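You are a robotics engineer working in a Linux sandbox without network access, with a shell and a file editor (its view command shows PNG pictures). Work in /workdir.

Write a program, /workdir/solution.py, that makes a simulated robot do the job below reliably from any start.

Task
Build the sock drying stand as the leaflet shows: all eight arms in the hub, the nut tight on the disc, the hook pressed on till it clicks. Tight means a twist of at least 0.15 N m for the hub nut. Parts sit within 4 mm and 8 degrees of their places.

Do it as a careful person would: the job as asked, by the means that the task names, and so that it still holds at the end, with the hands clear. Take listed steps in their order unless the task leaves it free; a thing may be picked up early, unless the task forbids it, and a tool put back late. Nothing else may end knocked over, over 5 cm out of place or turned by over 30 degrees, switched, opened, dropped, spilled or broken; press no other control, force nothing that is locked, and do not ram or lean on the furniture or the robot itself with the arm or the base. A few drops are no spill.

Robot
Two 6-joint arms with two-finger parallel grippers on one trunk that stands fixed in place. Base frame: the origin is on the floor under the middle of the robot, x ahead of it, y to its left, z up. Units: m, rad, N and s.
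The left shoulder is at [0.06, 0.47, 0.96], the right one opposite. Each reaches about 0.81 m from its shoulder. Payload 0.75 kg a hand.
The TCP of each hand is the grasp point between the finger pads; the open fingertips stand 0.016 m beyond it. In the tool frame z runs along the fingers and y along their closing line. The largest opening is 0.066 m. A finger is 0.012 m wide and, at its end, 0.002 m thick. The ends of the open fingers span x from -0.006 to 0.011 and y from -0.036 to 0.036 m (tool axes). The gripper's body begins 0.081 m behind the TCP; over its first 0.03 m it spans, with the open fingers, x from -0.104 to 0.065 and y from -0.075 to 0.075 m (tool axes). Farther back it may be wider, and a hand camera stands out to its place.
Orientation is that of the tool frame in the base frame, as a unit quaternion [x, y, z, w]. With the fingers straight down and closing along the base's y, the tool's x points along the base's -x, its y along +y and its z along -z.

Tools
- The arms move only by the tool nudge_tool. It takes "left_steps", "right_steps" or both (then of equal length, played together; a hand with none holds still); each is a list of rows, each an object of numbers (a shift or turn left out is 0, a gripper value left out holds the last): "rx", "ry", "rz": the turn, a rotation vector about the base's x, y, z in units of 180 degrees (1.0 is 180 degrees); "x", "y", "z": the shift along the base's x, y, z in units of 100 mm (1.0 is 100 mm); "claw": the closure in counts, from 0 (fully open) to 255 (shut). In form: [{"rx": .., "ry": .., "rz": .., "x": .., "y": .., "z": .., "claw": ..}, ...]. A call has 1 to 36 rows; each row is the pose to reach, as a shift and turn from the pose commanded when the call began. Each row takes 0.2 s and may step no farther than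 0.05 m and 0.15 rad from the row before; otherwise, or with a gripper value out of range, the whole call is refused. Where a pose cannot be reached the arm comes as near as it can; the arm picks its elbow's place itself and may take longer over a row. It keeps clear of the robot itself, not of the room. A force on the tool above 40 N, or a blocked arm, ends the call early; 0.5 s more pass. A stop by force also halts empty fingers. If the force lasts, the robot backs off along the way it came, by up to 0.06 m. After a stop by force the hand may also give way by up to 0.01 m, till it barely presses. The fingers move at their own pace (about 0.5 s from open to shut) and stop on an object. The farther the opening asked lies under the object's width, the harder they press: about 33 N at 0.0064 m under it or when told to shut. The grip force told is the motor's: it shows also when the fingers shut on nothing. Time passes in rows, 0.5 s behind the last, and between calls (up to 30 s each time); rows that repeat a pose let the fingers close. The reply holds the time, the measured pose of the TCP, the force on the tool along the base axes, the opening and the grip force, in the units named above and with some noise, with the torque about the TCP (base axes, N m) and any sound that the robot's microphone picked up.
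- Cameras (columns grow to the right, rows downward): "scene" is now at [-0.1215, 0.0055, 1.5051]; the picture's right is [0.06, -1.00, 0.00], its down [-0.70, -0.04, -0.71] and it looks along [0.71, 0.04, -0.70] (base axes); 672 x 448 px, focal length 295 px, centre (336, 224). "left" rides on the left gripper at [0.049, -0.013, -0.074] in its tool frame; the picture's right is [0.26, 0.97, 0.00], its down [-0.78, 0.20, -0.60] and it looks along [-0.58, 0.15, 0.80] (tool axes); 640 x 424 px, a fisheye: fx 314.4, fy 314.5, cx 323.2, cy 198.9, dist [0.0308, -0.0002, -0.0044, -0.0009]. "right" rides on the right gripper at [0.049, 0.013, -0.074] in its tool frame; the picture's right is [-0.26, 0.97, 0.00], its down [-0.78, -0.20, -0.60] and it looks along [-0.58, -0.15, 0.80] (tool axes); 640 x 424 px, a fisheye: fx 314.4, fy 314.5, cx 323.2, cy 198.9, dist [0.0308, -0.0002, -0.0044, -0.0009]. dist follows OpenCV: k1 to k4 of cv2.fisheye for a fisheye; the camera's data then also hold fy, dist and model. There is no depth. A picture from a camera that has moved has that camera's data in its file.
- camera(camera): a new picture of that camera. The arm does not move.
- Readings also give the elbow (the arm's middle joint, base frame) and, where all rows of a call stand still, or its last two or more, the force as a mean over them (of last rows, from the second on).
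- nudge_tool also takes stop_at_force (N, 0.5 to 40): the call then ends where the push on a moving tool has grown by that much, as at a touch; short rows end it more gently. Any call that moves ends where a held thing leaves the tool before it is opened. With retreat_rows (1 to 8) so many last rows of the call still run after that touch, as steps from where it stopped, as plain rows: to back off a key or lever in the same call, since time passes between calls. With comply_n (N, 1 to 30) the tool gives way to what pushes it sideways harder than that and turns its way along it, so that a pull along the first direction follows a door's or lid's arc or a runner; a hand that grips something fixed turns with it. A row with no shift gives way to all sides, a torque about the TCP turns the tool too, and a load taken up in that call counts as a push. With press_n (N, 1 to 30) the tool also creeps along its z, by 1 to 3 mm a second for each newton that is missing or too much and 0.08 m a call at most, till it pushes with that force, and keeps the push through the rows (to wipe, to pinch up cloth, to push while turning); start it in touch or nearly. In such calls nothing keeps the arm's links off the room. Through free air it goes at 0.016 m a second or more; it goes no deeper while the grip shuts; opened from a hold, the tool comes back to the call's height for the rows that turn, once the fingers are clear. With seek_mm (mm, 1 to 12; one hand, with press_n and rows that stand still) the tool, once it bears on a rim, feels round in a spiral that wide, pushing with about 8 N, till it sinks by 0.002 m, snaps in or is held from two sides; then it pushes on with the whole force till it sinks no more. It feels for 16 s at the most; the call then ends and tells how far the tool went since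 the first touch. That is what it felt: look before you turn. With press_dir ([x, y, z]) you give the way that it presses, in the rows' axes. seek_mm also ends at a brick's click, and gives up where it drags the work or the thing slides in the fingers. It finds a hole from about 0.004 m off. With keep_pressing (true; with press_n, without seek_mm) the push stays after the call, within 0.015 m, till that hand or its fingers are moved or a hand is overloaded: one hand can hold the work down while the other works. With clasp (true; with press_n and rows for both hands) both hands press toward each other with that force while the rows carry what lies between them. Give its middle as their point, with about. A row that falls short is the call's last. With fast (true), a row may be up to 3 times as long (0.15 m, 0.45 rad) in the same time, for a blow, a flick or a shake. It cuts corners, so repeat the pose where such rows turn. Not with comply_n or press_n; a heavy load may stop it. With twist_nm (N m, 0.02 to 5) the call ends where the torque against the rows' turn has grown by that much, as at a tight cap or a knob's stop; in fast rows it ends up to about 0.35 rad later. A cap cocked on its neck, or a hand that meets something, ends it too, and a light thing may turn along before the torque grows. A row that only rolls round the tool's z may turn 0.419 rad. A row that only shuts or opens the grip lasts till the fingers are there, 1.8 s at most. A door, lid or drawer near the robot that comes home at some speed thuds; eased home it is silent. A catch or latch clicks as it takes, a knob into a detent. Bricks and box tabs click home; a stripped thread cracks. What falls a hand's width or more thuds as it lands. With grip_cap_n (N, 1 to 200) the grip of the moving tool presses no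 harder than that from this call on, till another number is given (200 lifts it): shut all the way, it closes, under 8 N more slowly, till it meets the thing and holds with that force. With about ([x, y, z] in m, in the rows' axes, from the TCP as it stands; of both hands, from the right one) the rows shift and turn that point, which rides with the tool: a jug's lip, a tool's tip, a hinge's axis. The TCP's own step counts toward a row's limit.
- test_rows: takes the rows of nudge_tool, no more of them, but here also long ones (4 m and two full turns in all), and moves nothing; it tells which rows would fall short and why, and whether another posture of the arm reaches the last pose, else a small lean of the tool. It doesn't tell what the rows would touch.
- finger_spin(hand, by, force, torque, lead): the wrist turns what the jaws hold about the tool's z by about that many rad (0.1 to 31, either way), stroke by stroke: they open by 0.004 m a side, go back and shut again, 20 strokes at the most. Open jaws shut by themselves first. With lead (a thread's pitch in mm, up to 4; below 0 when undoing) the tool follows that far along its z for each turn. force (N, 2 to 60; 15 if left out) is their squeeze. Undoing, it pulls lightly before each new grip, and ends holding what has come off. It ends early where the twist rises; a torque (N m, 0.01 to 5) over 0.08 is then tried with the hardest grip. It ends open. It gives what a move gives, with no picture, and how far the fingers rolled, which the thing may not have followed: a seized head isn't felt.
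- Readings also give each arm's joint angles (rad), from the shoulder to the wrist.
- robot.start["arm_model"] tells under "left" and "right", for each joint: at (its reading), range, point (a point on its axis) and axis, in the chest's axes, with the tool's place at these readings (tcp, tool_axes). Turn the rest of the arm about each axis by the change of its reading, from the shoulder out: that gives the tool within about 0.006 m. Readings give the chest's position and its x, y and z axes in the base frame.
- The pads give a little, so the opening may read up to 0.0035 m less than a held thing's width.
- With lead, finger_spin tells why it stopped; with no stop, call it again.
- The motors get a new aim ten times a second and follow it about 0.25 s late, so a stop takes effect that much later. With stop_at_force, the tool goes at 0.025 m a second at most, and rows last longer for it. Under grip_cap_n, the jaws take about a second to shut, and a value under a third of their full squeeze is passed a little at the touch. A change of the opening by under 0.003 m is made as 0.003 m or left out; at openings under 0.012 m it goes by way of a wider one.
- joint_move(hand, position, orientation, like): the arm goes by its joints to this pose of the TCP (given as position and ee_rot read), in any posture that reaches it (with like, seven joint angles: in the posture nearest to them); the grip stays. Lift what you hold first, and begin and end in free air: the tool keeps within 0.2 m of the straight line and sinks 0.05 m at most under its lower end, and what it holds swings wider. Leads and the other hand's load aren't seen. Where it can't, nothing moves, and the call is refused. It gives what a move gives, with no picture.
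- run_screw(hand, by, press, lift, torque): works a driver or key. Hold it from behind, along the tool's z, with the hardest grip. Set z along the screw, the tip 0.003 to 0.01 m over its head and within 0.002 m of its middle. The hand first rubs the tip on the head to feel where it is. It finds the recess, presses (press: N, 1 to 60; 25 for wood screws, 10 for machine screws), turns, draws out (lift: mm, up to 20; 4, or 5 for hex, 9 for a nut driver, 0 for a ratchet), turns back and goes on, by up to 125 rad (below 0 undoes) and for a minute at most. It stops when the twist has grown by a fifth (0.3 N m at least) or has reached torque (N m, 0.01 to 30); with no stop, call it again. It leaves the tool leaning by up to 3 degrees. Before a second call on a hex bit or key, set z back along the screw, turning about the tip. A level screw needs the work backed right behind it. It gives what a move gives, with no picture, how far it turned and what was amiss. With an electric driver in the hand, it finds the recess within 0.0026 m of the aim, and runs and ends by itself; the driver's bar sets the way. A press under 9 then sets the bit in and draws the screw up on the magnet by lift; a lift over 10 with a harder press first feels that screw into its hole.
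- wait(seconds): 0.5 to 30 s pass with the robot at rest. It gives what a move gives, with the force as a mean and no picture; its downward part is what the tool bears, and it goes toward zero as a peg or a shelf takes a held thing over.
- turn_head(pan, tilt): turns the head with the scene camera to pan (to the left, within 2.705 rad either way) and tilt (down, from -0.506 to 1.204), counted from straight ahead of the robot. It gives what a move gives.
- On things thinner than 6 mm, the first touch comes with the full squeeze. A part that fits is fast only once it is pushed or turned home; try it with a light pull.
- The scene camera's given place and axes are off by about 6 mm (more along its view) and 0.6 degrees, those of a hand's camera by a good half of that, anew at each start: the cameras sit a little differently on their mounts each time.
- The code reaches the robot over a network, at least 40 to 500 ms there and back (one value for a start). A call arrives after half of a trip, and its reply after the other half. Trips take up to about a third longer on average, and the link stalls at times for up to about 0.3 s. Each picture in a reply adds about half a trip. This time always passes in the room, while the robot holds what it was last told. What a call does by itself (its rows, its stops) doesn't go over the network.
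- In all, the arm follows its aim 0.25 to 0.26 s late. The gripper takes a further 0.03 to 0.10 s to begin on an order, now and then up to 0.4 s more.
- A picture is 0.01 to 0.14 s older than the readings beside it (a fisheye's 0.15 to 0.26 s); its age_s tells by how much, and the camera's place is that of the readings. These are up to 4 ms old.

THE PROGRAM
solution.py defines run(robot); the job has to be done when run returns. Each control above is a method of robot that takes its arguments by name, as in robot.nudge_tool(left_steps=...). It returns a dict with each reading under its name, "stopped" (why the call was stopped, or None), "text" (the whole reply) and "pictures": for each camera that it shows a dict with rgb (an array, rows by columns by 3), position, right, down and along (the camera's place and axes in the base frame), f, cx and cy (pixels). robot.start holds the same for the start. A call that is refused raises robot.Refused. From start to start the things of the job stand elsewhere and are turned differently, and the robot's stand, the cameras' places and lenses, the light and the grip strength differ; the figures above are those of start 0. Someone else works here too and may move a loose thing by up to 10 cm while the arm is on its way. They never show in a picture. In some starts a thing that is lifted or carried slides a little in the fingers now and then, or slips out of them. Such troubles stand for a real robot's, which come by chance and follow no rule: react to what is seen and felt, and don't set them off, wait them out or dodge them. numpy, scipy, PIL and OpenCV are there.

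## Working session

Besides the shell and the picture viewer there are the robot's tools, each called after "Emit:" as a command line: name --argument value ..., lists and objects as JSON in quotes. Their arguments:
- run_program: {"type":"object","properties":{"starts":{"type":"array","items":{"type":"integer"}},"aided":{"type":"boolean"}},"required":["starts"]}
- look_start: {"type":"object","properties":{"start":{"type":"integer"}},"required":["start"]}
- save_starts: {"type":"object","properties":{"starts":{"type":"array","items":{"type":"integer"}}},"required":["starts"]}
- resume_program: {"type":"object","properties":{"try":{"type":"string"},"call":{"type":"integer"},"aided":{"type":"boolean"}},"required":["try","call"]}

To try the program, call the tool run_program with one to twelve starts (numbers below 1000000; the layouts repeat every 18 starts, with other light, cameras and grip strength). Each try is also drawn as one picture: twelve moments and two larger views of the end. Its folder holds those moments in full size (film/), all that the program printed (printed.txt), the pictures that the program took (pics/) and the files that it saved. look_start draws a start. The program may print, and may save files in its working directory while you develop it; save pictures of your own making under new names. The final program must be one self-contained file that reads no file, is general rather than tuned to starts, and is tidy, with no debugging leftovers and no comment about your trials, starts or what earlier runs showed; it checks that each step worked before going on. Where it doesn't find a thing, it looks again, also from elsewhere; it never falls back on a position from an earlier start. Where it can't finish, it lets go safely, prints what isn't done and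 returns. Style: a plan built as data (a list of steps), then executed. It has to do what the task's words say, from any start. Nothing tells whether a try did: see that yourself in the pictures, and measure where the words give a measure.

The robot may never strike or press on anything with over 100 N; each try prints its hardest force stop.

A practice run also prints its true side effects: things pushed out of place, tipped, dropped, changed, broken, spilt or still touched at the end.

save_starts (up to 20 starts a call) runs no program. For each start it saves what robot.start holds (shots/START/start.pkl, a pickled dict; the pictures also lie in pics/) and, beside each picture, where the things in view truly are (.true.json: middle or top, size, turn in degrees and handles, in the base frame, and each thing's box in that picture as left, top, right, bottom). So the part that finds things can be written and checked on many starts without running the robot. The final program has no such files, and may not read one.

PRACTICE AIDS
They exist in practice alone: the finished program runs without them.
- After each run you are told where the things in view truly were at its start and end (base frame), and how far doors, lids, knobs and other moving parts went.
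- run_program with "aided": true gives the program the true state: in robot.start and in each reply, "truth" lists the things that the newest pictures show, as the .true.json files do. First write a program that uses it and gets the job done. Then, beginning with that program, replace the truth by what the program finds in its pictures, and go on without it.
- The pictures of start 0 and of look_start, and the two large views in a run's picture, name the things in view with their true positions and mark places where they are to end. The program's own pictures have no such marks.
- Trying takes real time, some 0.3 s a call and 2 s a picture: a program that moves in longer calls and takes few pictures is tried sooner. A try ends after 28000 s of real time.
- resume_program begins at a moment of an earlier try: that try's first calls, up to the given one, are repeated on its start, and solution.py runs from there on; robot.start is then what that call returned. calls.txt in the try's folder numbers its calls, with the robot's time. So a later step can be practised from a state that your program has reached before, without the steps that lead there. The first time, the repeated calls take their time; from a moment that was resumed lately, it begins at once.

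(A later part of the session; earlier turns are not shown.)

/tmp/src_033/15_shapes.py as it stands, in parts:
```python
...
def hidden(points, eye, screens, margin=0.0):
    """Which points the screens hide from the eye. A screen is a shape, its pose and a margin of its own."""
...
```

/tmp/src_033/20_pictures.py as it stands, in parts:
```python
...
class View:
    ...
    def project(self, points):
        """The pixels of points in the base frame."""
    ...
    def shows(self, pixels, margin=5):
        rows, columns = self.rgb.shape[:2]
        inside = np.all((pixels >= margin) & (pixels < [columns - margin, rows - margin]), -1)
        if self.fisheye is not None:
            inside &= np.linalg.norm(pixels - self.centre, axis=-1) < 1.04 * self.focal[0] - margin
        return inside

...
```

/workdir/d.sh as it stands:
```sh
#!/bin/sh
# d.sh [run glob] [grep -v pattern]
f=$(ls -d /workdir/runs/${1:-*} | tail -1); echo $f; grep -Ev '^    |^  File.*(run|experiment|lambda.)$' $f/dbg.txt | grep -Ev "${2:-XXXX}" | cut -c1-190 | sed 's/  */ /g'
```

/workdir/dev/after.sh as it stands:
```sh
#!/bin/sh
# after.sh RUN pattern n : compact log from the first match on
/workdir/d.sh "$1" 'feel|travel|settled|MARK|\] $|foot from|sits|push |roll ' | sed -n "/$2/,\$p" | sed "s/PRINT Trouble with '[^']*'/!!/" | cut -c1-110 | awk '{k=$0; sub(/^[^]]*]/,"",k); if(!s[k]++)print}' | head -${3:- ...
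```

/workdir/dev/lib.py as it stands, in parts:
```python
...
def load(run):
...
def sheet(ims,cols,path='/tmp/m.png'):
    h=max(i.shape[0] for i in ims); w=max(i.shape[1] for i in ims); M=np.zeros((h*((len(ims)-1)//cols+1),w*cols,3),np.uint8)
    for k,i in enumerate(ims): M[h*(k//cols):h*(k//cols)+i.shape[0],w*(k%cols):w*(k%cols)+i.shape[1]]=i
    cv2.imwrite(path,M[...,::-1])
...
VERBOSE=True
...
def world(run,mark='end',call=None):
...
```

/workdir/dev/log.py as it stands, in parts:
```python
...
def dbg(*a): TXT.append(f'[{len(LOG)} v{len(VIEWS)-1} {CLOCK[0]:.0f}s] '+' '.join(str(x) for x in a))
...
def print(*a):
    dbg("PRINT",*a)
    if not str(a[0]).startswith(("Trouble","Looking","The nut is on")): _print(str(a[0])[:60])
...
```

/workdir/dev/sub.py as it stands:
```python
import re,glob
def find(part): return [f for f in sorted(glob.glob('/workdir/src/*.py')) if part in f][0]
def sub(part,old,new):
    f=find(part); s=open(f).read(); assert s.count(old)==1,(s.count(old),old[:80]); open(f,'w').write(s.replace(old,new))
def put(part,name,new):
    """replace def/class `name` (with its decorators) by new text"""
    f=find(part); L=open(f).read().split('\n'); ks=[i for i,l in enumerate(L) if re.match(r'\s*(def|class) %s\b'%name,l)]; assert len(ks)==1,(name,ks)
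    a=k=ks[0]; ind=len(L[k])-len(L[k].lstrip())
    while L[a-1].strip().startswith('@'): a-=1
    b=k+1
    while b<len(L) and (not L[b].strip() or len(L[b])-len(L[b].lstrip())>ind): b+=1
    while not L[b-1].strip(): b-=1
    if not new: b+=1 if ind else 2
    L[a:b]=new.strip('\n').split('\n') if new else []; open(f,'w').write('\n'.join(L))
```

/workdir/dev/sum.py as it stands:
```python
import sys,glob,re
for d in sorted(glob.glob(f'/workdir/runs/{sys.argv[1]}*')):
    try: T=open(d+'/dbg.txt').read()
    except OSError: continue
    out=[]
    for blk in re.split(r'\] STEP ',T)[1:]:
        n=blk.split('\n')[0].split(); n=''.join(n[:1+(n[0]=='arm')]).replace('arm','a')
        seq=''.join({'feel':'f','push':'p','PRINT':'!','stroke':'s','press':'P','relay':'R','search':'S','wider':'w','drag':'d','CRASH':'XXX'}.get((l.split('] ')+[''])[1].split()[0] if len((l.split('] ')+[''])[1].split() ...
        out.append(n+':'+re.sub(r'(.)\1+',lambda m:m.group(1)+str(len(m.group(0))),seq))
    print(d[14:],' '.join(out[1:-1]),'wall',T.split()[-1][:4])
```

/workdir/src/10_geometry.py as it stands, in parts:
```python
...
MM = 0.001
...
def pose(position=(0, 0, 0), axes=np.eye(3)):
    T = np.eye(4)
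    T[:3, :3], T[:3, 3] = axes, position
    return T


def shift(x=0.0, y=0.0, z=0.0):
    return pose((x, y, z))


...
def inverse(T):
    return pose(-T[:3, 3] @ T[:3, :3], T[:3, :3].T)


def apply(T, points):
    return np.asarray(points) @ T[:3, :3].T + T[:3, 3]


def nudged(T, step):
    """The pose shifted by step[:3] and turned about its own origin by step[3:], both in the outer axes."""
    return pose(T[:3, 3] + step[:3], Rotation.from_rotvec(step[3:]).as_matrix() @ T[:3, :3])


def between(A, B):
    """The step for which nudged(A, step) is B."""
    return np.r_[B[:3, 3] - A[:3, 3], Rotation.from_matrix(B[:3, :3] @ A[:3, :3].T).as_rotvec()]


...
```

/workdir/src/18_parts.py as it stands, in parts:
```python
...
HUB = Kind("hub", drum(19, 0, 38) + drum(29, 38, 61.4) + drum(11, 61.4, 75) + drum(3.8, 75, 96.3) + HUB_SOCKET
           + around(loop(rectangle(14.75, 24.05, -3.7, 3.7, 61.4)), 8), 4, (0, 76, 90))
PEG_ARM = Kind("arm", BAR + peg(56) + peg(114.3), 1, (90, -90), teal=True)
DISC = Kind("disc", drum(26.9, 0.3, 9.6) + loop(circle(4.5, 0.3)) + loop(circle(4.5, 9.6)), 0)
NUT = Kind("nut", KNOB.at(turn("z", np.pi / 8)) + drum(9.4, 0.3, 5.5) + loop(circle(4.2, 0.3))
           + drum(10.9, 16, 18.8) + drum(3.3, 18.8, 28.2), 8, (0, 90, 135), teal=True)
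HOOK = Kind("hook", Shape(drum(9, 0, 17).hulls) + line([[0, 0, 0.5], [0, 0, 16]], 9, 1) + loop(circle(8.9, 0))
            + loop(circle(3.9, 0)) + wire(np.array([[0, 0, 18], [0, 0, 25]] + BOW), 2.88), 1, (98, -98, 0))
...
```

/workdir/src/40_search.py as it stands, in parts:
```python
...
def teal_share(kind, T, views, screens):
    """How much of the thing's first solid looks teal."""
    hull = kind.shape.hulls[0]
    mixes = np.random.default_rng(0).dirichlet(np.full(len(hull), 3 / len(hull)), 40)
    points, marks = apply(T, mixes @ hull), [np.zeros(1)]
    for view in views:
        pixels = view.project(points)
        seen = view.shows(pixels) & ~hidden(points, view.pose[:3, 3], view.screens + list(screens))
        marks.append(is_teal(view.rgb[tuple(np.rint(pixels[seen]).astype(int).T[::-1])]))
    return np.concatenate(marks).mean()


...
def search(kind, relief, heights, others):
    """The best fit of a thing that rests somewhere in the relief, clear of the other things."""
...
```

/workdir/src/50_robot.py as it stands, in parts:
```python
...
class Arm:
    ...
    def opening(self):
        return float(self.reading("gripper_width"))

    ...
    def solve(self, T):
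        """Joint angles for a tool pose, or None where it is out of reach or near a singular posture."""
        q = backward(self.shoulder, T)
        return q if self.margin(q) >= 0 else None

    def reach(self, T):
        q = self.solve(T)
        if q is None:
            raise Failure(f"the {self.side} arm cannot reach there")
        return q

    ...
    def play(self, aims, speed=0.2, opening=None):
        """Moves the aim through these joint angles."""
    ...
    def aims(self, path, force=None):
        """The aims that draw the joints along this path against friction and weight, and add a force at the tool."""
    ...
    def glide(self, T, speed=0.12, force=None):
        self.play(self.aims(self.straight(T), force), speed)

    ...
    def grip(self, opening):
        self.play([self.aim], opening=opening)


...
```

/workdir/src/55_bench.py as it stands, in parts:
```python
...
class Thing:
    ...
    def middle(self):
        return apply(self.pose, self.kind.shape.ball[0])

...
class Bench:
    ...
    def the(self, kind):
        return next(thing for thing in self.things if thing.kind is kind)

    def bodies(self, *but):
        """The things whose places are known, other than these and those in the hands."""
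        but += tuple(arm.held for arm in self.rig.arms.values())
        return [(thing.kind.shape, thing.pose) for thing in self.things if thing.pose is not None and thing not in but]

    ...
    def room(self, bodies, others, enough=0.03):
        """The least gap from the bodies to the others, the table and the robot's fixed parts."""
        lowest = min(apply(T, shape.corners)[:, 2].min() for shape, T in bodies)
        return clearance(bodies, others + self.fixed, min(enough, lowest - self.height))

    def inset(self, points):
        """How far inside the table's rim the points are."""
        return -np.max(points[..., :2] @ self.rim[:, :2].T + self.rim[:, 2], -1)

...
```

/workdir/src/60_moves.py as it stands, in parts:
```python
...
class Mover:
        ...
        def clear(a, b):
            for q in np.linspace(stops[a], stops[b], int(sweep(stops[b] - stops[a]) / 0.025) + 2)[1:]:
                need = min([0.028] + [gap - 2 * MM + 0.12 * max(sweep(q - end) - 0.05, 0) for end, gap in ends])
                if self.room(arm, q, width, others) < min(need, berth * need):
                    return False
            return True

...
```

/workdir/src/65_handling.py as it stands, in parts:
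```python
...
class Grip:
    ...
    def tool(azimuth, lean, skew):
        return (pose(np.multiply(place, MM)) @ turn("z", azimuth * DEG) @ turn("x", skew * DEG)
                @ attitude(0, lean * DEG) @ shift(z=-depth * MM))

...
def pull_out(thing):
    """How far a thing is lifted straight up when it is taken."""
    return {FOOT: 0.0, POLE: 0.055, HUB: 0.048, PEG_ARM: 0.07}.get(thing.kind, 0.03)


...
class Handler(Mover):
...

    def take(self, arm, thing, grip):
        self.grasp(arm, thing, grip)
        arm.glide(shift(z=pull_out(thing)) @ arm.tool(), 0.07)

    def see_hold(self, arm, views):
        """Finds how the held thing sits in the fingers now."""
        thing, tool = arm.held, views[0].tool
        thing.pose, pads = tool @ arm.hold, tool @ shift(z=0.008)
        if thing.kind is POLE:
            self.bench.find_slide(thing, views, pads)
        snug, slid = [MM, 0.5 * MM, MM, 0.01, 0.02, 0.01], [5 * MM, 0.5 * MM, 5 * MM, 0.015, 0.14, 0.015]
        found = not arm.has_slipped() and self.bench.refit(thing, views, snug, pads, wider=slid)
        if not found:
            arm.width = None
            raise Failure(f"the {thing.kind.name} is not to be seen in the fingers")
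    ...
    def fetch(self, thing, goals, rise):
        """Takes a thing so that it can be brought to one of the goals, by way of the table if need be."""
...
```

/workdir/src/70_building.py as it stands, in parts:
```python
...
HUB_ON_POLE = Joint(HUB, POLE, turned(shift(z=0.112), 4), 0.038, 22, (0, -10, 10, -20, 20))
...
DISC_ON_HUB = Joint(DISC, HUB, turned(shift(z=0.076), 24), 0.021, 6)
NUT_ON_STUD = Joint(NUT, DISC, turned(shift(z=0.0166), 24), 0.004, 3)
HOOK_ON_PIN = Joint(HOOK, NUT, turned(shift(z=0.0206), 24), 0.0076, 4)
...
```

Emit:
run_program --starts '[54,55,56,57,58,59,60]' --aided false

```text
start 54: the program ran to its end; ended at 2871 s after 1234 calls; force stops 0; side effects: none; picture: runs/038_start54/film.png
truly, at the start (base frame, m): sock stand foot middle [0.56, 0.008, 0.781], turned 132.0 degrees; square pole middle [0.604, -0.385, 0.833], turned -95.0 degrees; sock stand hub middle [0.504, -0.329, 0.807], turned 64.0 degrees; peg arm middle [0.436, 0.252, 0.794], turned -82.0 degrees; peg arm middle [0.471, 0.257, 0.794], turned -82.0 degrees; peg arm middle [0.507, 0.262, 0.794], turned -82.0 degrees; peg arm middle [0.542, 0.267, 0.794], turned -82.0 degrees; peg arm middle [0.578, 0.273, 0.794], turned -82.0 degrees; peg arm middle [0.614, 0.278, 0.794], turned -82.0 degrees; peg arm middle [0.649, 0.283, 0.794], turned -82.0 degrees; peg arm middle [0.685, 0.288, 0.794], turned -82.0 degrees; locking disc middle [0.667, -0.381, 0.755], turned 37.0 degrees; hub nut middle [0.426, -0.396, 0.773], turned 64.0 degrees; sock stand hook middle [0.344, -0.323, 0.757], turned -111.0 degrees; arm board middle [0.561, 0.266, 0.781], turned -82.0 degrees
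truly, at the end (base frame, m): sock stand foot middle [0.399, 0.071, 0.781], turned 115.0 degrees; square pole middle [0.399, 0.071, 0.841], turned -154.0 degrees; sock stand hub middle [0.399, 0.071, 0.927], turned 27.0 degrees; peg arm middle [0.325, 0.037, 0.922], turned -155.0 degrees; peg arm middle [0.365, 0.145, 0.922], turned 115.0 degrees; peg arm middle [0.323, 0.099, 0.922], turned 160.0 degrees; peg arm middle [0.427, 0.148, 0.922], turned 70.0 degrees; peg arm middle [0.433, -0.002, 0.922], turned -65.0 degrees; peg arm middle [0.473, 0.106, 0.922], turned 25.0 degrees; peg arm middle [0.371, -0.005, 0.922], turned -110.0 degrees; peg arm middle [0.476, 0.045, 0.922], turned -20.0 degrees; locking disc middle [0.399, 0.071, 0.959], turned 86.0 degrees; hub nut middle [0.399, 0.071, 0.978], turned -55.0 degrees; sock stand hook middle [0.551, -0.641, 0.057], turned 163.0 degrees
The arm has slipped.
The hook has slipped.
Not done: hook pressed on till it clicks

start 55: the program ran to its end; ended at 1149 s after 730 calls; force stops 0; side effects: none; picture: runs/038_start55/film.png
truly, at the start (base frame, m): sock stand foot middle [0.583, 0.127, 0.781], turned -110.0 degrees; square pole middle [0.671, -0.217, 0.833], turned -88.0 degrees; sock stand hub middle [0.659, -0.149, 0.807], turned -77.0 degrees; peg arm middle [0.412, 0.355, 0.794], turned -81.0 degrees; peg arm middle [0.448, 0.361, 0.794], turned -81.0 degrees; peg arm middle [0.483, 0.366, 0.794], turned -81.0 degrees; peg arm middle [0.519, 0.372, 0.794], turned -81.0 degrees; peg arm middle [0.554, 0.377, 0.794], turned -81.0 degrees; peg arm middle [0.59, 0.383, 0.794], turned -81.0 degrees; peg arm middle [0.625, 0.388, 0.794], turned -81.0 degrees; peg arm middle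 [0.661, 0.394, 0.794], turned -81.0 degrees; locking disc middle [0.414, -0.146, 0.755], turned -138.0 degrees; hub nut middle [0.561, -0.116, 0.773], turned -168.0 degrees; sock stand hook middle [0.488, -0.256, 0.763], turned 30.0 degrees; arm board middle [0.537, 0.37, 0.781], turned -81.0 degrees; hub board middle [0.579, -0.175, 0.764], turned -88.0 degrees
truly, at the end (base frame, m): sock stand foot middle [0.443, 0.102, 0.781], turned -121.0 degrees; square pole middle [0.443, 0.102, 0.841], turned -31.0 degrees; sock stand hub middle [0.443, 0.102, 0.927], turned -31.0 degrees; peg arm middle [0.364, 0.082, 0.922], turned -167.0 degrees; peg arm middle [0.425, 0.181, 0.922], turned 103.0 degrees; peg arm middle [0.461, 0.022, 0.922], turned -77.0 degrees; peg arm middle [0.522, 0.121, 0.922], turned 13.0 degrees; peg arm middle [0.374, 0.145, 0.923], turned 148.0 degrees; peg arm middle [0.486, 0.171, 0.923], turned 58.0 degrees; peg arm middle [0.401, 0.032, 0.923], turned -122.0 degrees; peg arm middle [0.512, 0.058, 0.923], turned -32.0 degrees; locking disc middle [0.443, 0.102, 0.959], turned -79.0 degrees; hub nut middle [0.443, 0.102, 0.979], turned -142.0 degrees; sock stand hook middle [0.443, 0.102, 1.014], turned -176.0 degrees
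The arm has slipped.
The stand is built.

start 56: the program ran to its end; ended at 1257 s after 762 calls; force stops 0; side effects: none; picture: runs/038_start56/film.png
truly, at the start (base frame, m): sock stand foot middle [0.437, -0.096, 0.785], turned 158.0 degrees; square pole middle [0.483, -0.408, 0.837], turned -96.0 degrees; sock stand hub middle [0.562, -0.317, 0.803], turned -78.0 degrees; peg arm middle [0.33, 0.186, 0.798], turned -70.0 degrees; peg arm middle [0.364, 0.198, 0.798], turned -70.0 degrees; peg arm middle [0.398, 0.21, 0.798], turned -70.0 degrees; peg arm middle [0.432, 0.222, 0.798], turned -70.0 degrees; peg arm middle [0.466, 0.235, 0.798], turned -70.0 degrees; peg arm middle [0.5, 0.247, 0.798], turned -70.0 degrees; peg arm middle [0.533, 0.259, 0.798], turned -70.0 degrees; peg arm middle [0.567, 0.271, 0.798], turned -70.0 degrees; locking disc middle [0.558, -0.416, 0.759], turned -85.0 degrees; hub nut middle [0.398, -0.346, 0.777], turned 164.0 degrees; sock stand hook middle [0.245, -0.402, 0.761], turned 21.0 degrees; arm board middle [0.45, 0.224, 0.785], turned -70.0 degrees; hub board middle [0.398, -0.354, 0.768], turned -96.0 degrees
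truly, at the end (base frame, m): sock stand foot middle [0.315, -0.003, 0.785], turned 150.0 degrees; square pole middle [0.315, -0.003, 0.845], turned -120.0 degrees; sock stand hub middle [0.315, -0.003, 0.931], turned 60.0 degrees; peg arm middle [0.236, -0.022, 0.927], turned -167.0 degrees; peg arm middle [0.296, 0.076, 0.927], turned 103.0 degrees; peg arm middle [0.246, 0.039, 0.926], turned 148.0 degrees; peg arm middle [0.335, -0.083, 0.927], turned -76.0 degrees; peg arm middle [0.394, 0.015, 0.926], turned 13.0 degrees; peg arm middle [0.272, -0.073, 0.927], turned -122.0 degrees; peg arm middle [0.359, 0.065, 0.926], turned 57.0 degrees; peg arm middle [0.384, -0.046, 0.926], turned -32.0 degrees; locking disc middle [0.315, -0.003, 0.963], turned -1.0 degrees; hub nut middle [0.315, -0.003, 0.983], turned -18.0 degrees; sock stand hook middle [0.315, -0.003, 1.018], turned 77.0 degrees; hub board middle [0.397, -0.353, 0.768], turned -96.0 degrees
The stand is built.

start 57: the program ran to its end; ended at 1101 s after 683 calls; force stops 0; side effects: none; picture: runs/038_start57/film.png
truly, at the start (base frame, m): sock stand foot middle [0.413, 0.037, 0.773], turned -129.0 degrees; square pole middle [0.583, -0.352, 0.825], turned -96.0 degrees; sock stand hub middle [0.541, -0.244, 0.799], turned -114.0 degrees; peg arm middle [0.313, 0.339, 0.786], turned -100.0 degrees; peg arm middle [0.348, 0.333, 0.786], turned -100.0 degrees; peg arm middle [0.384, 0.327, 0.786], turned -100.0 degrees; peg arm middle [0.419, 0.321, 0.786], turned -100.0 degrees; peg arm middle [0.455, 0.315, 0.786], turned -100.0 degrees; peg arm middle [0.49, 0.309, 0.786], turned -100.0 degrees; peg arm middle [0.526, 0.303, 0.786], turned -100.0 degrees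; peg arm middle [0.561, 0.297, 0.786], turned -100.0 degrees; locking disc middle [0.318, -0.307, 0.747], turned 67.0 degrees; hub nut middle [0.487, -0.322, 0.765], turned 17.0 degrees; sock stand hook middle [0.353, -0.395, 0.749], turned -130.0 degrees; arm board middle [0.436, 0.314, 0.773], turned -100.0 degrees
truly, at the end (base frame, m): sock stand foot middle [0.337, 0.018, 0.773], turned -121.0 degrees; square pole middle [0.337, 0.018, 0.833], turned -30.0 degrees; sock stand hub middle [0.337, 0.018, 0.919], turned -120.0 degrees; peg arm middle [0.268, 0.061, 0.914], turned 148.0 degrees; peg arm middle [0.318, 0.098, 0.914], turned 103.0 degrees; peg arm middle [0.258, 0.0, 0.914], turned -168.0 degrees; peg arm middle [0.355, -0.061, 0.914], turned -78.0 degrees; peg arm middle [0.416, 0.038, 0.914], turned 13.0 degrees; peg arm middle [0.294, -0.05, 0.914], turned -122.0 degrees; peg arm middle [0.407, -0.024, 0.914], turned -32.0 degrees; peg arm middle [0.38, 0.088, 0.914], turned 58.0 degrees; locking disc middle [0.337, 0.019, 0.951], turned -43.0 degrees; hub nut middle [0.337, 0.019, 0.97], turned -94.0 degrees; sock stand hook middle [0.337, 0.018, 1.006], turned -158.0 degrees; arm board middle [0.433, 0.315, 0.773], turned -99.0 degrees
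The stand is built.

start 58: the program ran to its end; ended at 1234 s after 698 calls; force stops 0; side effects: none; picture: runs/038_start58/film.png
truly, at the start (base frame, m): sock stand foot middle [0.482, 0.059, 0.767], turned 99.0 degrees; square pole middle [0.539, -0.311, 0.82], turned -91.0 degrees; sock stand hub middle [0.276, -0.286, 0.786], turned -176.0 degrees; peg arm middle [0.402, 0.432, 0.781], turned -108.0 degrees; peg arm middle [0.437, 0.421, 0.781], turned -108.0 degrees; peg arm middle [0.471, 0.409, 0.781], turned -108.0 degrees; peg arm middle [0.505, 0.398, 0.781], turned -108.0 degrees; peg arm middle [0.539, 0.387, 0.781], turned -108.0 degrees; peg arm middle [0.574, 0.376, 0.781], turned -108.0 degrees; peg arm middle [0.608, 0.365, 0.781], turned -108.0 degrees; peg arm middle [0.642, 0.354, 0.781], turned -108.0 degrees; locking disc middle [0.469, -0.198, 0.75], turned 119.0 degrees; hub nut middle [0.447, -0.323, 0.759], turned -35.0 degrees; sock stand hook middle [0.4, -0.221, 0.752], turned -65.0 degrees; hub board middle [0.45, -0.264, 0.751], turned -91.0 degrees; arm board middle [0.521, 0.389, 0.768], turned -108.0 degrees
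truly, at the end (base frame, m): sock stand foot middle [0.35, 0.047, 0.767], turned 97.0 degrees; square pole middle [0.35, 0.047, 0.828], turned -83.0 degrees; sock stand hub middle [0.35, 0.047, 0.914], turned 7.0 degrees; peg arm middle [0.413, -0.006, 0.909], turned -41.0 degrees; peg arm middle [0.357, -0.034, 0.909], turned -86.0 degrees; peg arm middle [0.431, 0.055, 0.909], turned 5.0 degrees; peg arm middle [0.269, 0.039, 0.909], turned -175.0 degrees; peg arm middle [0.298, -0.015, 0.909], turned -131.0 degrees; peg arm middle [0.287, 0.097, 0.909], turned 141.0 degrees; peg arm middle [0.402, 0.11, 0.909], turned 50.0 degrees; peg arm middle [0.341, 0.128, 0.909], turned 97.0 degrees; locking disc middle [0.351, 0.047, 0.946], turned 92.0 degrees; hub nut middle [0.35, 0.047, 0.965], turned -149.0 degrees; sock stand hook middle [0.35, 0.047, 1.001], turned -167.0 degrees
The stand is built.

start 59: the program ran to its end; ended at 1160 s after 685 calls; force stops 0; side effects: none; picture: runs/038_start59/film.png
truly, at the start (base frame, m): sock stand foot middle [0.409, 0.17, 0.777], turned 23.0 degrees; square pole middle [0.453, -0.13, 0.829], turned -70.0 degrees; sock stand hub middle [0.538, -0.067, 0.795], turned 47.0 degrees; peg arm middle [0.233, 0.452, 0.79], turned -82.0 degrees; peg arm middle [0.269, 0.457, 0.79], turned -82.0 degrees; peg arm middle [0.304, 0.462, 0.79], turned -82.0 degrees; peg arm middle [0.34, 0.468, 0.79], turned -82.0 degrees; peg arm middle [0.375, 0.473, 0.79], turned -82.0 degrees; peg arm middle [0.411, 0.478, 0.79], turned -82.0 degrees; peg arm middle [0.447, 0.483, 0.79], turned -82.0 degrees; peg arm middle [0.482, 0.489, 0.79], turned -82.0 degrees; locking disc middle [0.359, -0.121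, 0.759], turned -139.0 degrees; hub nut middle [0.25, -0.243, 0.762], turned 100.0 degrees; sock stand hook middle [0.286, -0.167, 0.761], turned 71.0 degrees; arm board middle [0.358, 0.466, 0.777], turned -82.0 degrees
truly, at the end (base frame, m): sock stand foot middle [0.409, 0.17, 0.777], turned 23.0 degrees; square pole middle [0.409, 0.17, 0.837], turned -67.0 degrees; sock stand hub middle [0.409, 0.17, 0.923], turned 113.0 degrees; peg arm middle [0.38, 0.246, 0.918], turned 111.0 degrees; peg arm middle [0.334, 0.14, 0.918], turned -159.0 degrees; peg arm middle [0.335, 0.202, 0.918], turned 156.0 degrees; peg arm middle [0.484, 0.137, 0.918], turned -24.0 degrees; peg arm middle [0.377, 0.095, 0.918], turned -114.0 degrees; peg arm middle [0.443, 0.244, 0.918], turned 65.0 degrees; peg arm middle [0.438, 0.094, 0.918], turned -70.0 degrees; peg arm middle [0.485, 0.199, 0.918], turned 20.0 degrees; locking disc middle [0.41, 0.17, 0.955], turned 158.0 degrees; hub nut middle [0.409, 0.17, 0.974], turned 126.0 degrees; sock stand hook middle [0.409, 0.17, 1.01], turned 139.0 degrees; arm board middle [0.353, 0.466, 0.777], turned -81.0 degrees
The stand is built.

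start 60: the program ran to its end; ended at 1214 s after 747 calls; force stops 0; side effects: none; picture: runs/038_start60/film.png
truly, at the start (base frame, m): sock stand foot middle [0.571, -0.045, 0.781], turned -135.0 degrees; square pole middle [0.638, -0.423, 0.833], turned -77.0 degrees; sock stand hub middle [0.615, -0.351, 0.807], turned -104.0 degrees; peg arm middle [0.417, 0.183, 0.794], turned -80.0 degrees; peg arm middle [0.452, 0.189, 0.794], turned -80.0 degrees; peg arm middle [0.488, 0.195, 0.794], turned -80.0 degrees; peg arm middle [0.523, 0.202, 0.794], turned -80.0 degrees; peg arm middle [0.559, 0.208, 0.794], turned -80.0 degrees; peg arm middle [0.594, 0.214, 0.794], turned -80.0 degrees; peg arm middle [0.63, 0.22, 0.794], turned -80.0 degrees; peg arm middle [0.665, 0.227, 0.794], turned -80.0 degrees; locking disc middle [0.468, -0.353, 0.763], turned 155.0 degrees; hub nut middle [0.369, -0.394, 0.765], turned -21.0 degrees; sock stand hook middle [0.54, -0.337, 0.765], turned 108.0 degrees; arm board middle [0.542, 0.201, 0.781], turned -80.0 degrees
truly, at the end (base frame, m): sock stand foot middle [0.39, -0.008, 0.781], turned -127.0 degrees; square pole middle [0.391, -0.008, 0.841], turned -37.0 degrees; sock stand hub middle [0.39, -0.008, 0.927], turned -36.0 degrees; peg arm middle [0.31, -0.019, 0.922], turned -173.0 degrees; peg arm middle [0.441, 0.056, 0.922], turned 51.0 degrees; peg arm middle [0.379, 0.073, 0.922], turned 97.0 degrees; peg arm middle [0.325, 0.041, 0.922], turned 143.0 degrees; peg arm middle [0.402, -0.088, 0.922], turned -82.0 degrees; peg arm middle [0.455, -0.057, 0.922], turned -38.0 degrees; peg arm middle [0.471, 0.002, 0.922], turned 6.0 degrees; peg arm middle [0.341, -0.073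, 0.922], turned -128.0 degrees; locking disc middle [0.39, -0.007, 0.959], turned -33.0 degrees; hub nut middle [0.39, -0.008, 0.978], turned -110.0 degrees; sock stand hook middle [0.39, -0.007, 1.014], turned 97.0 degrees
The stand is built.
```

```bash
cd /workdir && python3 dev/sum.py 038; dev/after.sh 038_start54 'STEP hook' 14 | cut -c1-160; python3 - <<'E'
exec(open('/workdir/dev/lib.py').read())
import re
d=pickle.load(open('runs/038_start54/log.pkl','rb')); L=d['log']; S=d['dump']['marks']['nut']; n=S['call']
for k in range(n,n+32):
    c=L[k]; r=c['r']; print(k+1,c['name'],len(c['kw'].get('right_steps',[])),r.get('clock'),r.get('right_position'),r.get('right_gripper_width'),r.get('heard'))
e=S['edge'].astype(float)[:,:2]; print(e.min(0),e.max(0), e[ConvexHull(e).vertices][::3].round(2).tolist())
E
```

```text
038_start54 place:d5 pole:f4p3 hub:wf2p3 order: a1:f3p3 a2:wf7p2w a3:f2p2 a4:f3p a5:f2p a6:f2p a7:R!2wSRf3p6w a8:f5p2 disc:f3p2 nut:f2ps13! hook:!2S5!S18!S18!S6wS8wS!S15wS3!S4wS9wS!S7wS6wS3wS2!S6wS12!S7!S4wSwS8wS5!S4wS9wS5! wall 3401
038_start55 place:d4 pole:f8p4 hub:f2p2 order: a1:f9p a2:wf7p2 a3:f3p a4:!2wSf7p a5:f4p2 a6:f4p2 a7:f3p2 a8:f12p2 disc:f2p2 nut:f2ps13! hook:f2pP10 wall 1684
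038_start56 place:d5 pole:f5p7 hub:f2p3 order: a1:f18!f2p a2:f2p a3:f5p2 a4:f17!f2pw a5:f3p a6:f2p2w a7:f5p2 a8:f3p disc:f4p2 nut:f5s13! hook:R!Rwf2pwP7 wall 1823
038_start57 place:d2 pole:f14p7 hub:f2p2 order: a1:f2p a2:f5p a3:wf10p3 a4:f4p2 a5:f3p2w a6:f2pw a7:f3p4 a8:!f8p2 disc:f2p nut:wf3s13! hook:f3pP5 wall 1638
038_start58 place:d4 pole:wf5p7 hub:f4p4 order: a1:wf3p a2:f3p2 a3:f5p2 a4:f3p2 a5:f4p2 a6:f3p a7:wf4p2 a8:f5p2 disc:f4p nut:f20ps13! hook:Rf4pP5 wall 1755
038_start59 place: pole:f3p3 hub:f3p3 order: a1:wf7p a2:f3p2w a3:f2p a4:f3p2 a5:wf5p2w a6:f18!f8p2w a7:f5p2w a8:wf3p2 disc:f2p2 nut:Rwf2s13! hook:wf3pP7 wall 1742
038_start60 place:d6 pole:f24!f3p3 hub:f2p3 order: a1:w2f2p a2:wf2p2 a3:f2pw a4:f2p2 a5:Rwf2p6 a6:f3p2 a7:f3p a8:wf3p disc:f2p nut:f3s13! hook:Rwf3pP8 wall 1775
[641 v129 1195s] STEP hook pressed on till it clicks
[641 v129 1195s] fetch hook (1.5785281191647274, 1, 26, [0, 20])
[641 v129 1195s] grasp hook right lean 70 x up -0.94 skew 0 cost 0.0
[644 v130 1209s] refit hook m 0.62 s 63 -0.0 -0.1 -0.2 1.6 4.4 13.0 
[649 v130 1216s] shut 0.0173 22.8 0.7 0.8 -1.0 2.6 1.4 5.8
[651 v130 1221s] TEXT ['heard: thud, thud', 'stopped in row 6 (right hand): the held thing left the tool; the 
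[651 v130 1221s] !!: stopped in row 6 (right hand): the held thing left the tool; the commanded pose is now th
[653 v130 1223s] PRINT The hook has slipped.
[659 v133 1233s] refit hook m 0.02 s 8 2.7 -2.1 0.0 -51.8 -69.5 -10.8 
[659 v133 1233s] search hook m 0.10 s 20 283.0 -394.1 767.0 0.10
[665 v136 1246s] refit hook m 0.02 s 8 0.8 -1.6 0.5 6.3 8.1 0.9 
[665 v136 1246s] search hook m 0.17 s 33 354.2 16.3 772.9 0.17
[671 v139 1259s] refit hook m 0.02 s 6 5.9 -4.0 -0.1 -37.6 -49.4 6.4 
[671 v139 1259s] search hook m 0.27 s 33 314.9 -297.0 751.3 0.27
642 nudge_tool 0 1202.6 [0.265, -0.5844, 1.0979] 0.0659 None
643 nudge_tool 28 1209.1 [0.3436, -0.3319, 0.8097] 0.033 None
644 camera 0 None None None None
645 nudge_tool 3 1211.1 [0.3492, -0.3348, 0.7927] 0.033 None
646 joint_move 0 1212.2 [0.3508, -0.3367, 0.7901] 0.033 None
647 nudge_tool 3 1213.7 [0.3599, -0.3399, 0.7719] 0.033 None
648 joint_move 0 1214.8 [0.3613, -0.3398, 0.7693] 0.033 None
649 nudge_tool 1 1216.1 [0.3623, -0.3392, 0.7691] 0.0173 None
650 nudge_tool 5 1217.9 [0.3605, -0.3391, 0.7972] 0.0173 None
651 nudge_tool 36 1220.8 [0.3977, -0.2943, 0.8326] 0.0 thud, thud
652 joint_move 0 1221.9 [0.3975, -0.2947, 0.8326] 0.0 None
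653 nudge_tool 1 1223.0 [0.3975, -0.2947, 0.8326] 0.0 None
654 nudge_tool 6 1225.1 [0.34, -0.3503, 0.9345] 0.0658 None
655 camera 0 None None None None
656 nudge_tool 14 1229.3 [0.3133, -0.2151, 0.9247] 0.0658 None
657 camera 0 None None None None
658 nudge_tool 13 1233.4 [0.4558, -0.3321, 0.9367] 0.0658 None
659 camera 0 None None None None
660 nudge_tool 5 1237.4 [0.4035, -0.2217, 0.9359] 0.0658 None
661 camera 0 None None None None
662 nudge_tool 16 1242.1 [0.25, -0.1231, 0.9254] 0.0658 None
663 camera 0 None None None None
664 nudge_tool 14 1246.4 [0.303, -0.2763, 0.988] 0.0658 None
665 camera 0 None None None None
666 nudge_tool 9 1252.0 [0.2686, -0.3529, 0.9285] 0.0658 None
667 camera 0 None None None None
668 nudge_tool 10 1255.4 [0.2565, -0.4626, 0.935] 0.0658 None
669 camera 0 None None None None
670 nudge_tool 11 1259.1 [0.4248, -0.3883, 0.929] 0.0658 None
671 camera 0 None None None None
672 nudge_tool 9 1264.4 [0.5102, -0.2409, 0.9339] 0.0658 None
673 camera 0 None None None None
[ 0.2849 -0.7202] [0.9268 0.6421] [[0.93, -0.72], [0.92, 0.59], [0.9, 0.59], [0.62, 0.62], [0.45, 0.64], [0.41, 0.64], [0.4, 0.62], [0.29, -0.6], [0.28, -0.66], [0.29, -0.67], [0.31, -0.68], [0.59, -0.7], [0.78, -0.72]]
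```

```bash
cd /workdir && python3 - <<'E'
import glob,re
for p in sorted(glob.glob('runs/0[23]*/dbg.txt')):
    if p[5:8]<'027': continue
    L=open(p).read().split('\n'); g=s=None
    for i,l in enumerate(L):
        if '] grasp' in l: g=l
        if '  shut' in l: s=l
        if 'has slipped' in l and g and not any('test drop' in x for x in L[i-4:i]):
            t=lambda l:int(re.search(r' (\d+)s\]',l)[1]); c=lambda l:int(l[1:].split()[0])
            why=[x for x in L[i-4:i] if 'Trouble' in x][-1]
            print(p[5:16],' '.join(g.split()[4:8]),'dt',t(why)-t(s),'calls',c(why)-c(s),why.split("': ")[1][:22],'thud' if any('thud' in x for x in L[i-6:i]) else '')
E
```

```text
028_start2/ hub right lean 30 dt 4 calls 2 stopped in row 5 (righ 
029_start1/ arm left lean 10 dt 2 calls 1 stopped in row 5 (left 
029_start2/ arm left lean 15 dt 2 calls 1 stopped in row 8 (left 
030_start12 arm left lean 0 dt 16 calls 5 the arm is not to be s 
030_start9/ arm left lean 10 dt 2 calls 1 stopped in row 7 (left 
030_start9/ nut right lean 60 dt 18 calls 6 the nut is not to be s 
031_start28 arm left lean 10 dt 3 calls 1 stopped in row 8 (left 
031_start30 arm left lean 20 dt 19 calls 6 the arm is not to be s 
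031_start31 arm left lean 20 dt 3 calls 1 stopped in row 9 (left 
031_start31 arm left lean 25 dt 4 calls 1 stopped in row 8 (left 
031_start31 arm left lean 25 dt 14 calls 5 the arm is not to be s 
031_start31 arm left lean 25 dt 15 calls 5 the arm is not to be s 
032_start31 arm left lean 15 dt 4 calls 1 stopped in row 10 (lef 
032_start45 pole right lean 30 dt 2 calls 1 stopped in row 8 (righ 
032_start49 arm left lean 15 dt 2 calls 1 stopped in row 6 (left 
033_start39 arm left lean 10 dt 18 calls 10 the arm is not to be s 
033_start39 arm left lean 5 dt 14 calls 5 the arm is not to be s 
033_start39 arm left lean 5 dt 18 calls 11 the arm is not to be s 
033_start39 arm left lean 5 dt 17 calls 9 the arm is not to be s 
033_start39 arm left lean 5 dt 14 calls 5 the arm is not to be s 
033_start39 arm left lean 5 dt 17 calls 9 the arm is not to be s 
033_start42 nut right lean 20 dt 14 calls 6 stopped in row 7 (righ 
035_start50 pole right lean 10 dt 30 calls 16 stopped (right hand):  
038_start54 arm left lean 30 dt 2 calls 1 stopped in row 9 (left 
038_start54 hook right lean 70 dt 5 calls 2 stopped in row 6 (righ thud
038_start55 arm left lean 15 dt 3 calls 1 stopped in row 9 (left 
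```

```bash
cd /workdir && grep -h Trouble runs/038_start5[5-9]/dbg.txt runs/038_start60/dbg.txt | cut -c1-150; dev/after.sh 038_start56 'STEP hook' 14 | cut -c1-140; dev/after.sh 038_start57 'STEP arm 8' 12 | cut -c1-140; for s in 'start56 arm 1' 'start56 arm 4' 'start59 arm 6' 'start60 pole'; do set -- $s; dev/after.sh 038_$1 "STEP $2 $3" 60 | grep -v -E 'feel|push' | head -16 | cut -c1-100; done
```

```text
[283 v71 483s] PRINT Trouble with 'arm 4 into the hub': stopped in row 9 (left hand): the held thing left the tool; the commanded pose is now the meas
[218 v56 392s] PRINT Trouble with 'arm 1 into the hub': the arm does not find its way in.
[337 v81 569s] PRINT Trouble with 'arm 4 into the hub': the arm does not find its way in.
[699 v134 1148s] PRINT Trouble with 'hook pressed on till it clicks': joint_move was refused: it found no way there; nothing moved.
[394 v99 638s] PRINT Trouble with 'arm 8 into the hub': the arm is not where it was.
[324 v87 560s] PRINT Trouble with 'arm 6 into the hub': the arm does not find its way in.
[147 v40 247s] PRINT Trouble with 'pole into the foot': the pole does not find its way in.
[693 v133 1137s] STEP hook pressed on till it clicks
[693 v133 1137s] fetch hook (5.289814332560776, 1, 158, [0, 17])
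[693 v133 1137s] relay 2.590094322566967 (1, 3) (1, 25) 460.1 -527.1 764.3
[693 v133 1137s] grasp hook right lean 90 x up 1.00 skew 0 cost 0.4
[695 v134 1144s] refit hook m 0.58 s 68 -2.0 0.0 0.0 2.3 3.2 0.1 
[699 v134 1148s] !!: joint_move was refused: it found no way there; nothing moved.
[699 v134 1148s] fetch hook (5.350354083931657, 1, 158, [0, 17])
[699 v134 1148s] relay 2.586895147275456 (1, 3) (1, 25) 460.1 -527.1 764.3
[701 v135 1151s] refit hook m 0.58 s 67 -0.0 -0.1 0.1 2.0 3.6 -2.2 
[706 v135 1158s] shut 0.0168 32.8 -0.1 -0.3 -0.9 3.9 8.5 -0.8
[709 v136 1163s] wider m 0.59 s 65 -0.4 -0.2 0.1 31.6 -8.6 6.8
[709 v136 1163s] refit hook m 0.56 s 63 -0.3 -0.1 -0.2 11.5 -1.8 2.1 
[714 v136 1171s] fetch hook (0.5134149544939031, 1, 25, [0, 17])
[714 v136 1171s] grasp hook right lean 60 x up -0.87 skew 0 cost 0.0
[391 v98 630s] STEP arm 8 into the hub
[391 v98 630s] fetch arm (0.3798400064583548, 0, 59, [0, 0])
[391 v98 630s] grasp arm left lean 10 x up 0.17 skew 0 cost 0.1
[394 v99 638s] refit arm m 0.59 s 120 2.8 1.4 0.2 -4.0 -22.6 16.8 
[394 v99 638s] !!: the arm is not where it was.
[400 v102 647s] refit arm m 0.00 s 0 0.0 0.0 0.0 0.0 0.0 0.0 
[400 v102 647s] refit arm m 0.03 s 9 0.6 1.8 -0.7 -6.4 9.9 -9.9 
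[400 v102 647s] refit arm m 0.01 s 4 -0.4 0.2 -0.3 -3.8 -7.0 -3.4 
[400 v102 647s] refit arm m 0.02 s 11 -2.9 1.1 1.0 10.0 -2.6 16.7 
[400 v102 647s] refit arm m 0.02 s 8 2.0 1.1 0.7 9.1 5.6 -4.3 
[400 v102 647s] refit arm m 0.03 s 16 -3.3 2.3 -2.6 -8.9 -3.6 35.3 
[400 v102 647s] refit arm m 0.09 s 47 2.4 -0.7 5.7 5.2 6.7 19.7 
[175 v51 334s] STEP arm 1 into the hub
[175 v51 334s] fetch arm (0.7994617402576645, 0, 52, [0, 0])
[175 v51 334s] grasp arm left lean 15 x up 0.26 skew 0 cost 0.1
[178 v52 344s] refit arm m 0.62 s 74 -0.1 0.1 0.6 3.4 -8.1 1.6 
[185 v52 353s] shut 0.0068 33.1 -0.4 0.9 -1.4 2.6 -1.4 1.5
[190 v54 364s] refit arm m 0.45 s 59 0.5 -0.2 0.2 3.5 -6.4 1.9 
[190 v54 364s] refit hub m 0.54 s 239 -0.3 0.1 0.4 1.8 0.6 -1.1 
[196 v56 369s] refit arm m 0.47 s 64 0.4 0.0 -0.3 -0.5 2.0 1.9 
[196 v56 369s] refit hub m 0.53 s 233 0.2 0.1 0.4 -0.3 -0.7 0.7 
[218 v56 392s] !!: the arm does not find its way in.
[225 v58 405s] refit arm m 0.43 s 48 -0.1 -0.0 -0.2 -0.8 1.5 1.6 
[225 v58 405s] refit hub m 0.54 s 241 0.1 -0.1 -0.3 -1.4 -1.1 -3.6 
[231 v60 410s] refit arm m 0.46 s 57 0.1 0.0 0.0 0.2 -0.0 1.2 
[231 v60 410s] refit hub m 0.53 s 234 -0.1 -0.1 -0.2 0.1 0.4 -1.5 
[240 v62 420s] refit hub m 0.52 s 202 -1.1 -0.0 0.0 7.5 -14.4 18.4 
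[240 v62 420s] refit arm m 0.50 s 136 -3.4 -1.7 -0.0 -31.0 -79.4 3.4 
[297 v76 510s] STEP arm 4 into the hub
[297 v76 510s] fetch arm (1.023074485392929, 0, 101, [0, 0])
[297 v76 510s] grasp arm left lean 20 x up -0.34 skew 0 cost 0.2
[300 v77 523s] refit arm m 0.49 s 63 -2.9 2.7 0.4 0.9 -6.3 -2.1 
[307 v77 532s] shut 0.0068 33.0 -0.8 -1.9 -0.5 -1.0 4.6 -8.5
[312 v79 543s] refit arm m 0.46 s 136 -0.1 0.5 0.4 -6.0 -8.7 -6.5 
[312 v79 543s] refit hub m 0.49 s 110 -0.0 0.4 0.5 1.4 -1.7 3.4 
[316 v81 546s] refit arm m 0.47 s 133 0.0 0.1 0.2 -9.2 3.6 -1.5 
[316 v81 546s] refit hub m 0.45 s 107 -0.3 0.2 -0.1 0.5 -0.2 -2.3 
[337 v81 569s] !!: the arm does not find its way in.
[344 v83 582s] refit arm m 0.45 s 110 -0.1 0.1 0.1 -1.7 -1.1 -1.2 
[344 v83 582s] refit hub m 0.47 s 97 0.1 -0.4 -0.0 4.4 -2.2 1.9 
[349 v85 587s] refit arm m 0.47 s 111 0.1 0.0 -0.1 0.6 -0.7 -1.3 
[349 v85 587s] refit hub m 0.49 s 105 -0.1 -0.1 0.1 -0.4 -0.9 -1.4 
[358 v87 596s] refit hub m 0.45 s 107 1.1 0.3 -0.5 -2.1 8.9 -2.8 
[358 v87 596s] wider m 0.62 s 165 1.8 2.2 0.1 111.0 125.6 -5.9
[285 v82 503s] STEP arm 6 into the hub
[285 v82 503s] fetch arm (0.32001048631643475, 0, 59, [0, 0])
[285 v82 503s] grasp arm left lean 10 x up 0.17 skew 0 cost 0.1
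[288 v83 515s] refit arm m 0.65 s 60 -2.7 0.0 0.2 1.8 -8.8 7.6 
[293 v83 520s] shut 0.0068 32.9 0.2 -0.0 -0.7 4.0 -3.4 -3.5
[298 v85 536s] refit arm m 0.54 s 143 0.7 0.2 1.2 19.4 -56.8 6.9 
[298 v85 536s] refit hub m 0.62 s 128 0.1 -0.1 0.7 4.4 -4.3 -1.9 
[302 v87 539s] refit arm m 0.52 s 129 0.1 0.0 0.0 0.7 -3.3 4.8 
[302 v87 539s] refit hub m 0.62 s 124 0.1 0.3 -0.3 0.8 0.3 4.4 
[324 v87 560s] !!: the arm does not find its way in.
[331 v89 576s] refit arm m 0.56 s 124 -0.0 -0.1 -0.1 -1.1 -1.2 -1.0 
[331 v89 576s] refit hub m 0.61 s 113 0.7 -0.2 -0.6 5.0 1.6 -7.1 
[335 v91 579s] refit arm m 0.53 s 109 0.1 0.0 -0.1 0.6 -2.4 -0.3 
[335 v91 579s] refit hub m 0.64 s 115 -0.2 0.2 -0.1 0.7 0.3 3.1 
[353 v93 596s] refit hub m 0.57 s 100 -1.2 -0.4 0.2 2.5 -3.2 2.9 
[353 v93 596s] wider m 0.52 s 107 -3.2 -1.3 0.6 -23.6 -89.4 4.8
[98 v34 180s] STEP pole into the foot
[98 v34 180s] fetch pole (0.9248681936065039, 1, 38, [0, 3])
[98 v34 180s] grasp pole right lean 10 x up -0.17 skew 0 cost 0.2
[100 v35 185s] refit pole m 0.55 s 82 -0.3 -0.3 0.4 0.1 3.8 -9.4 
[105 v35 191s] shut 0.0149 29.1 0.2 -0.1 0.2 2.1 3.1 -0.0
[110 v37 205s] slide 0.60 0.59 0.39 0.43 0.40 0.46 0.45
[110 v37 205s] refit pole m 0.60 s 189 0.8 -0.2 -0.0 -7.2 -6.3 -0.5 
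[110 v37 205s] refit foot m 0.51 s 208 -0.9 -0.9 1.5 -1.4 3.7 1.6 
[119 v40 220s] slide 0.63 0.63 0.56 0.56 0.56 0.55 0.53
[119 v40 220s] refit pole m 0.63 s 271 0.1 0.2 -0.1 0.7 -0.2 -2.8 
[119 v40 220s] refit foot m 0.53 s 284 0.5 -0.1 0.5 -1.4 1.0 1.8 
[147 v40 247s] !!: the pole does not find its way in.
[154 v42 262s] slide 0.62 0.61 0.35 0.40 0.38 0.36 0.40
[154 v42 262s] refit pole m 0.62 s 155 0.5 0.5 0.1 4.7 -4.6 1.3 
[154 v42 262s] refit foot m 0.54 s 187 -0.3 0.2 -0.5 -0.2 -5.7 -4.0 
[162 v45 278s] slide 0.63 0.63 0.53 0.53 0.52 0.51 0.50
```

```bash
cd /workdir && python3 - <<'E'
exec(open('/workdir/dev/lib.py').read())
L,V,D=load('038_start57'); ims=[]
for v in V[40:110]:
    F=[f for f in v.fits if f[0]=='arm' and f[2]>0.35]
    if F:
        T=v.pose@F[0][1]; sh=teal_share(PEG_ARM,T,[v],[])
        if sh<0.7 or v.n in(99,103):
            hull=PEG_ARM.shape.hulls[0]; P=apply(T,np.random.default_rng(0).dirichlet(np.full(len(hull), 3 / len(hull)), 40)@hull); px=v.project(P); seen=v.shows(px)&~hidden(P,v.pose[:3,3],v.screens)
            print(v.n,'%.2f'%sh,seen.sum(),np.median(v.rgb[tuple(np.rint(px[seen]).astype(int).T[::-1])],0) if seen.any() else '')
sheet([V[99].rgb,V[103].rgb],2)
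E
```

```text
51 0.67 2 [40.  70.5 66.5]
52 0.67 2 [43.5 84.  74.5]
53 0.67 2 [41. 73. 67.]
54 0.67 2 [46. 89. 80.]
66 0.00 2 [168.  189.  162.5]
68 0.25 3 [159. 181. 153.]
82 0.50 3 [61. 82. 69.]
87 0.67 2 [52.  71.5 61. ]
89 0.67 2 [47.  66.  56.5]
94 0.50 3 [ 52. 106.  99.]
96 0.50 3 [50. 98. 92.]
99 0.00 40 [86.5 74.5 56.5]
103 0.98 40 [101.  159.5 137. ]
```

View /tmp/m.png

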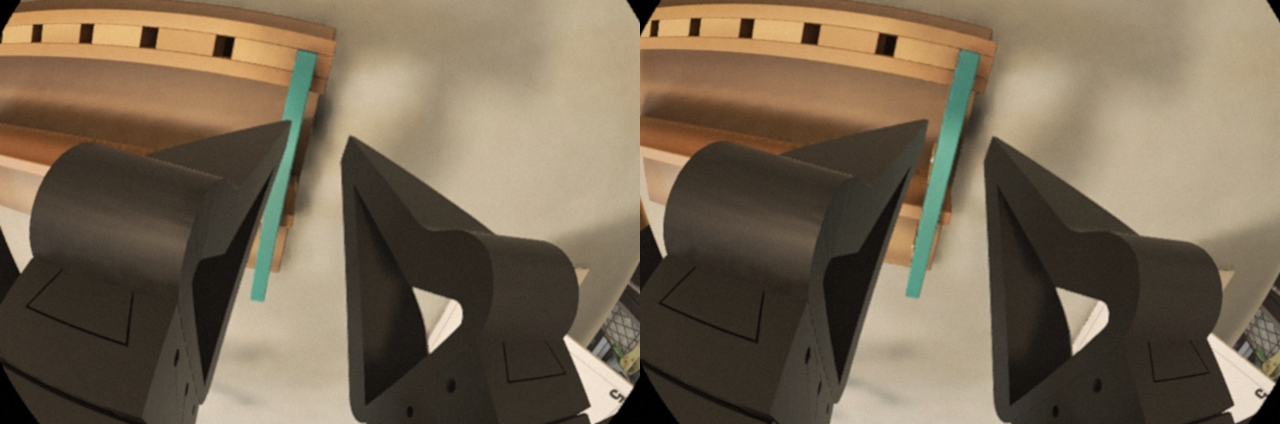

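```bash
cd /workdir && python3 - <<'E'
exec(open('dev/sub.py').read())
sub('40_','[np.zeros(1)]','[np.full(4, kind.teal)]')
sub('40_','''"""How much of the thing's first solid looks teal."""''','''"""How much of the thing's first solid looks teal. Where little of it is seen, it has the benefit of the doubt."""''')
put('65_','take','''    def take(self, arm, thing, grip):
        """Grasps a thing and lifts it: straight up or, near the table's edge, away from that as far as the way is clear."""
        self.grasp(arm, thing, grip)
        low, high = (shift(z=height) @ arm.tool() for height in (0.012, pull_out(thing)))
        edge = max(self.bench.rim, key=lambda side: side @ np.r_[thing.middle[:2], 1])
        for inward in np.arange(0.12 - self.bench.inset(thing.middle), 0.03, -0.02) if thing.kind is not PEG_ARM else ():
            way = between(low, shift(*-inward * edge[:2]) @ high)
            path = [arm.solve(nudged(low, share * way)) for share in np.linspace(0, 1, 7)]
            if all(q is not None and self.room(arm, q, arm.opening(), self.bench.bodies()) > 3 * MM for q in path):
                dbg('   inward', inward)
                arm.play(arm.aims(path), 0.08)
                return
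        arm.glide(high, 0.07)
''')
E
cat > dev/t52.py <<'E'
exec(open('/workdir/dev/lib.py').read())
for run in sys.argv[1:]:
    for mk,kind,j in (('pole',HUB,HUB_ON_POLE),('arm8',DISC,DISC_ON_HUB),('disc',NUT,NUT_ON_STUD),('nut',HOOK,HOOK_ON_PIN)):
        w=world(run,mk); b=w.bench; t=b.the(kind)
        if b.inset(t.middle)>0.09: continue
        print(run,kind.name,'inset %.0f'%(1e3*b.inset(t.middle)),end=' ')
        def grasp(arm,thing,grip):
            q=arm.reach(thing.pose@grip.askew); arm.joints=lambda:q; arm.opening=lambda:grip.width; arm.held,arm.hold=thing,inverse(grip.pose)
            def stop(*a,**k): raise StopIteration
            arm.play=stop
        w.grasp=grasp; VERBOSE=True; dbg=lambda *a: print(*a,end='') if 'inward' in a[0] else 0
        try: w.fetch(t,[b.the(j.base).pose@s for s in j.seats],j.rise)
        except StopIteration: print()
E
python3 dev/t52.py 038_start5{4,5,6,7,8,9} 038_start60 035_start4{6,8} 035_start5{1,3}
```

```text
038_start54 hook inset 35    inward 0.08468190512894752
038_start55 disc inset 54    inward 0.06562470649520519
038_start56 hook inset 20    inward 0.10016677053308487
038_start57 disc inset 46    inward 0.07350073536306634
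038_start57 hook inset 79    inward 0.04134413804745568
038_start58 hub inset 39    inward 0.08126384046608631
038_start59 nut inset 54    inward 0.06574268612035866
038_start59 hook inset 89    inward 0.030850879902572292
038_start60 nut inset 61    inward 0.05872520933273051
035_start46 nut inset 81    inward 0.03928512641734566
035_start48 nut inset 73    inward 0.04682241033825782
035_start48 hook inset 74    inward 0.04623738328134283
035_start51 hub inset 65    inward 0.05547925313673077
035_start53 nut inset 48    inward 0.07229691580252556
```

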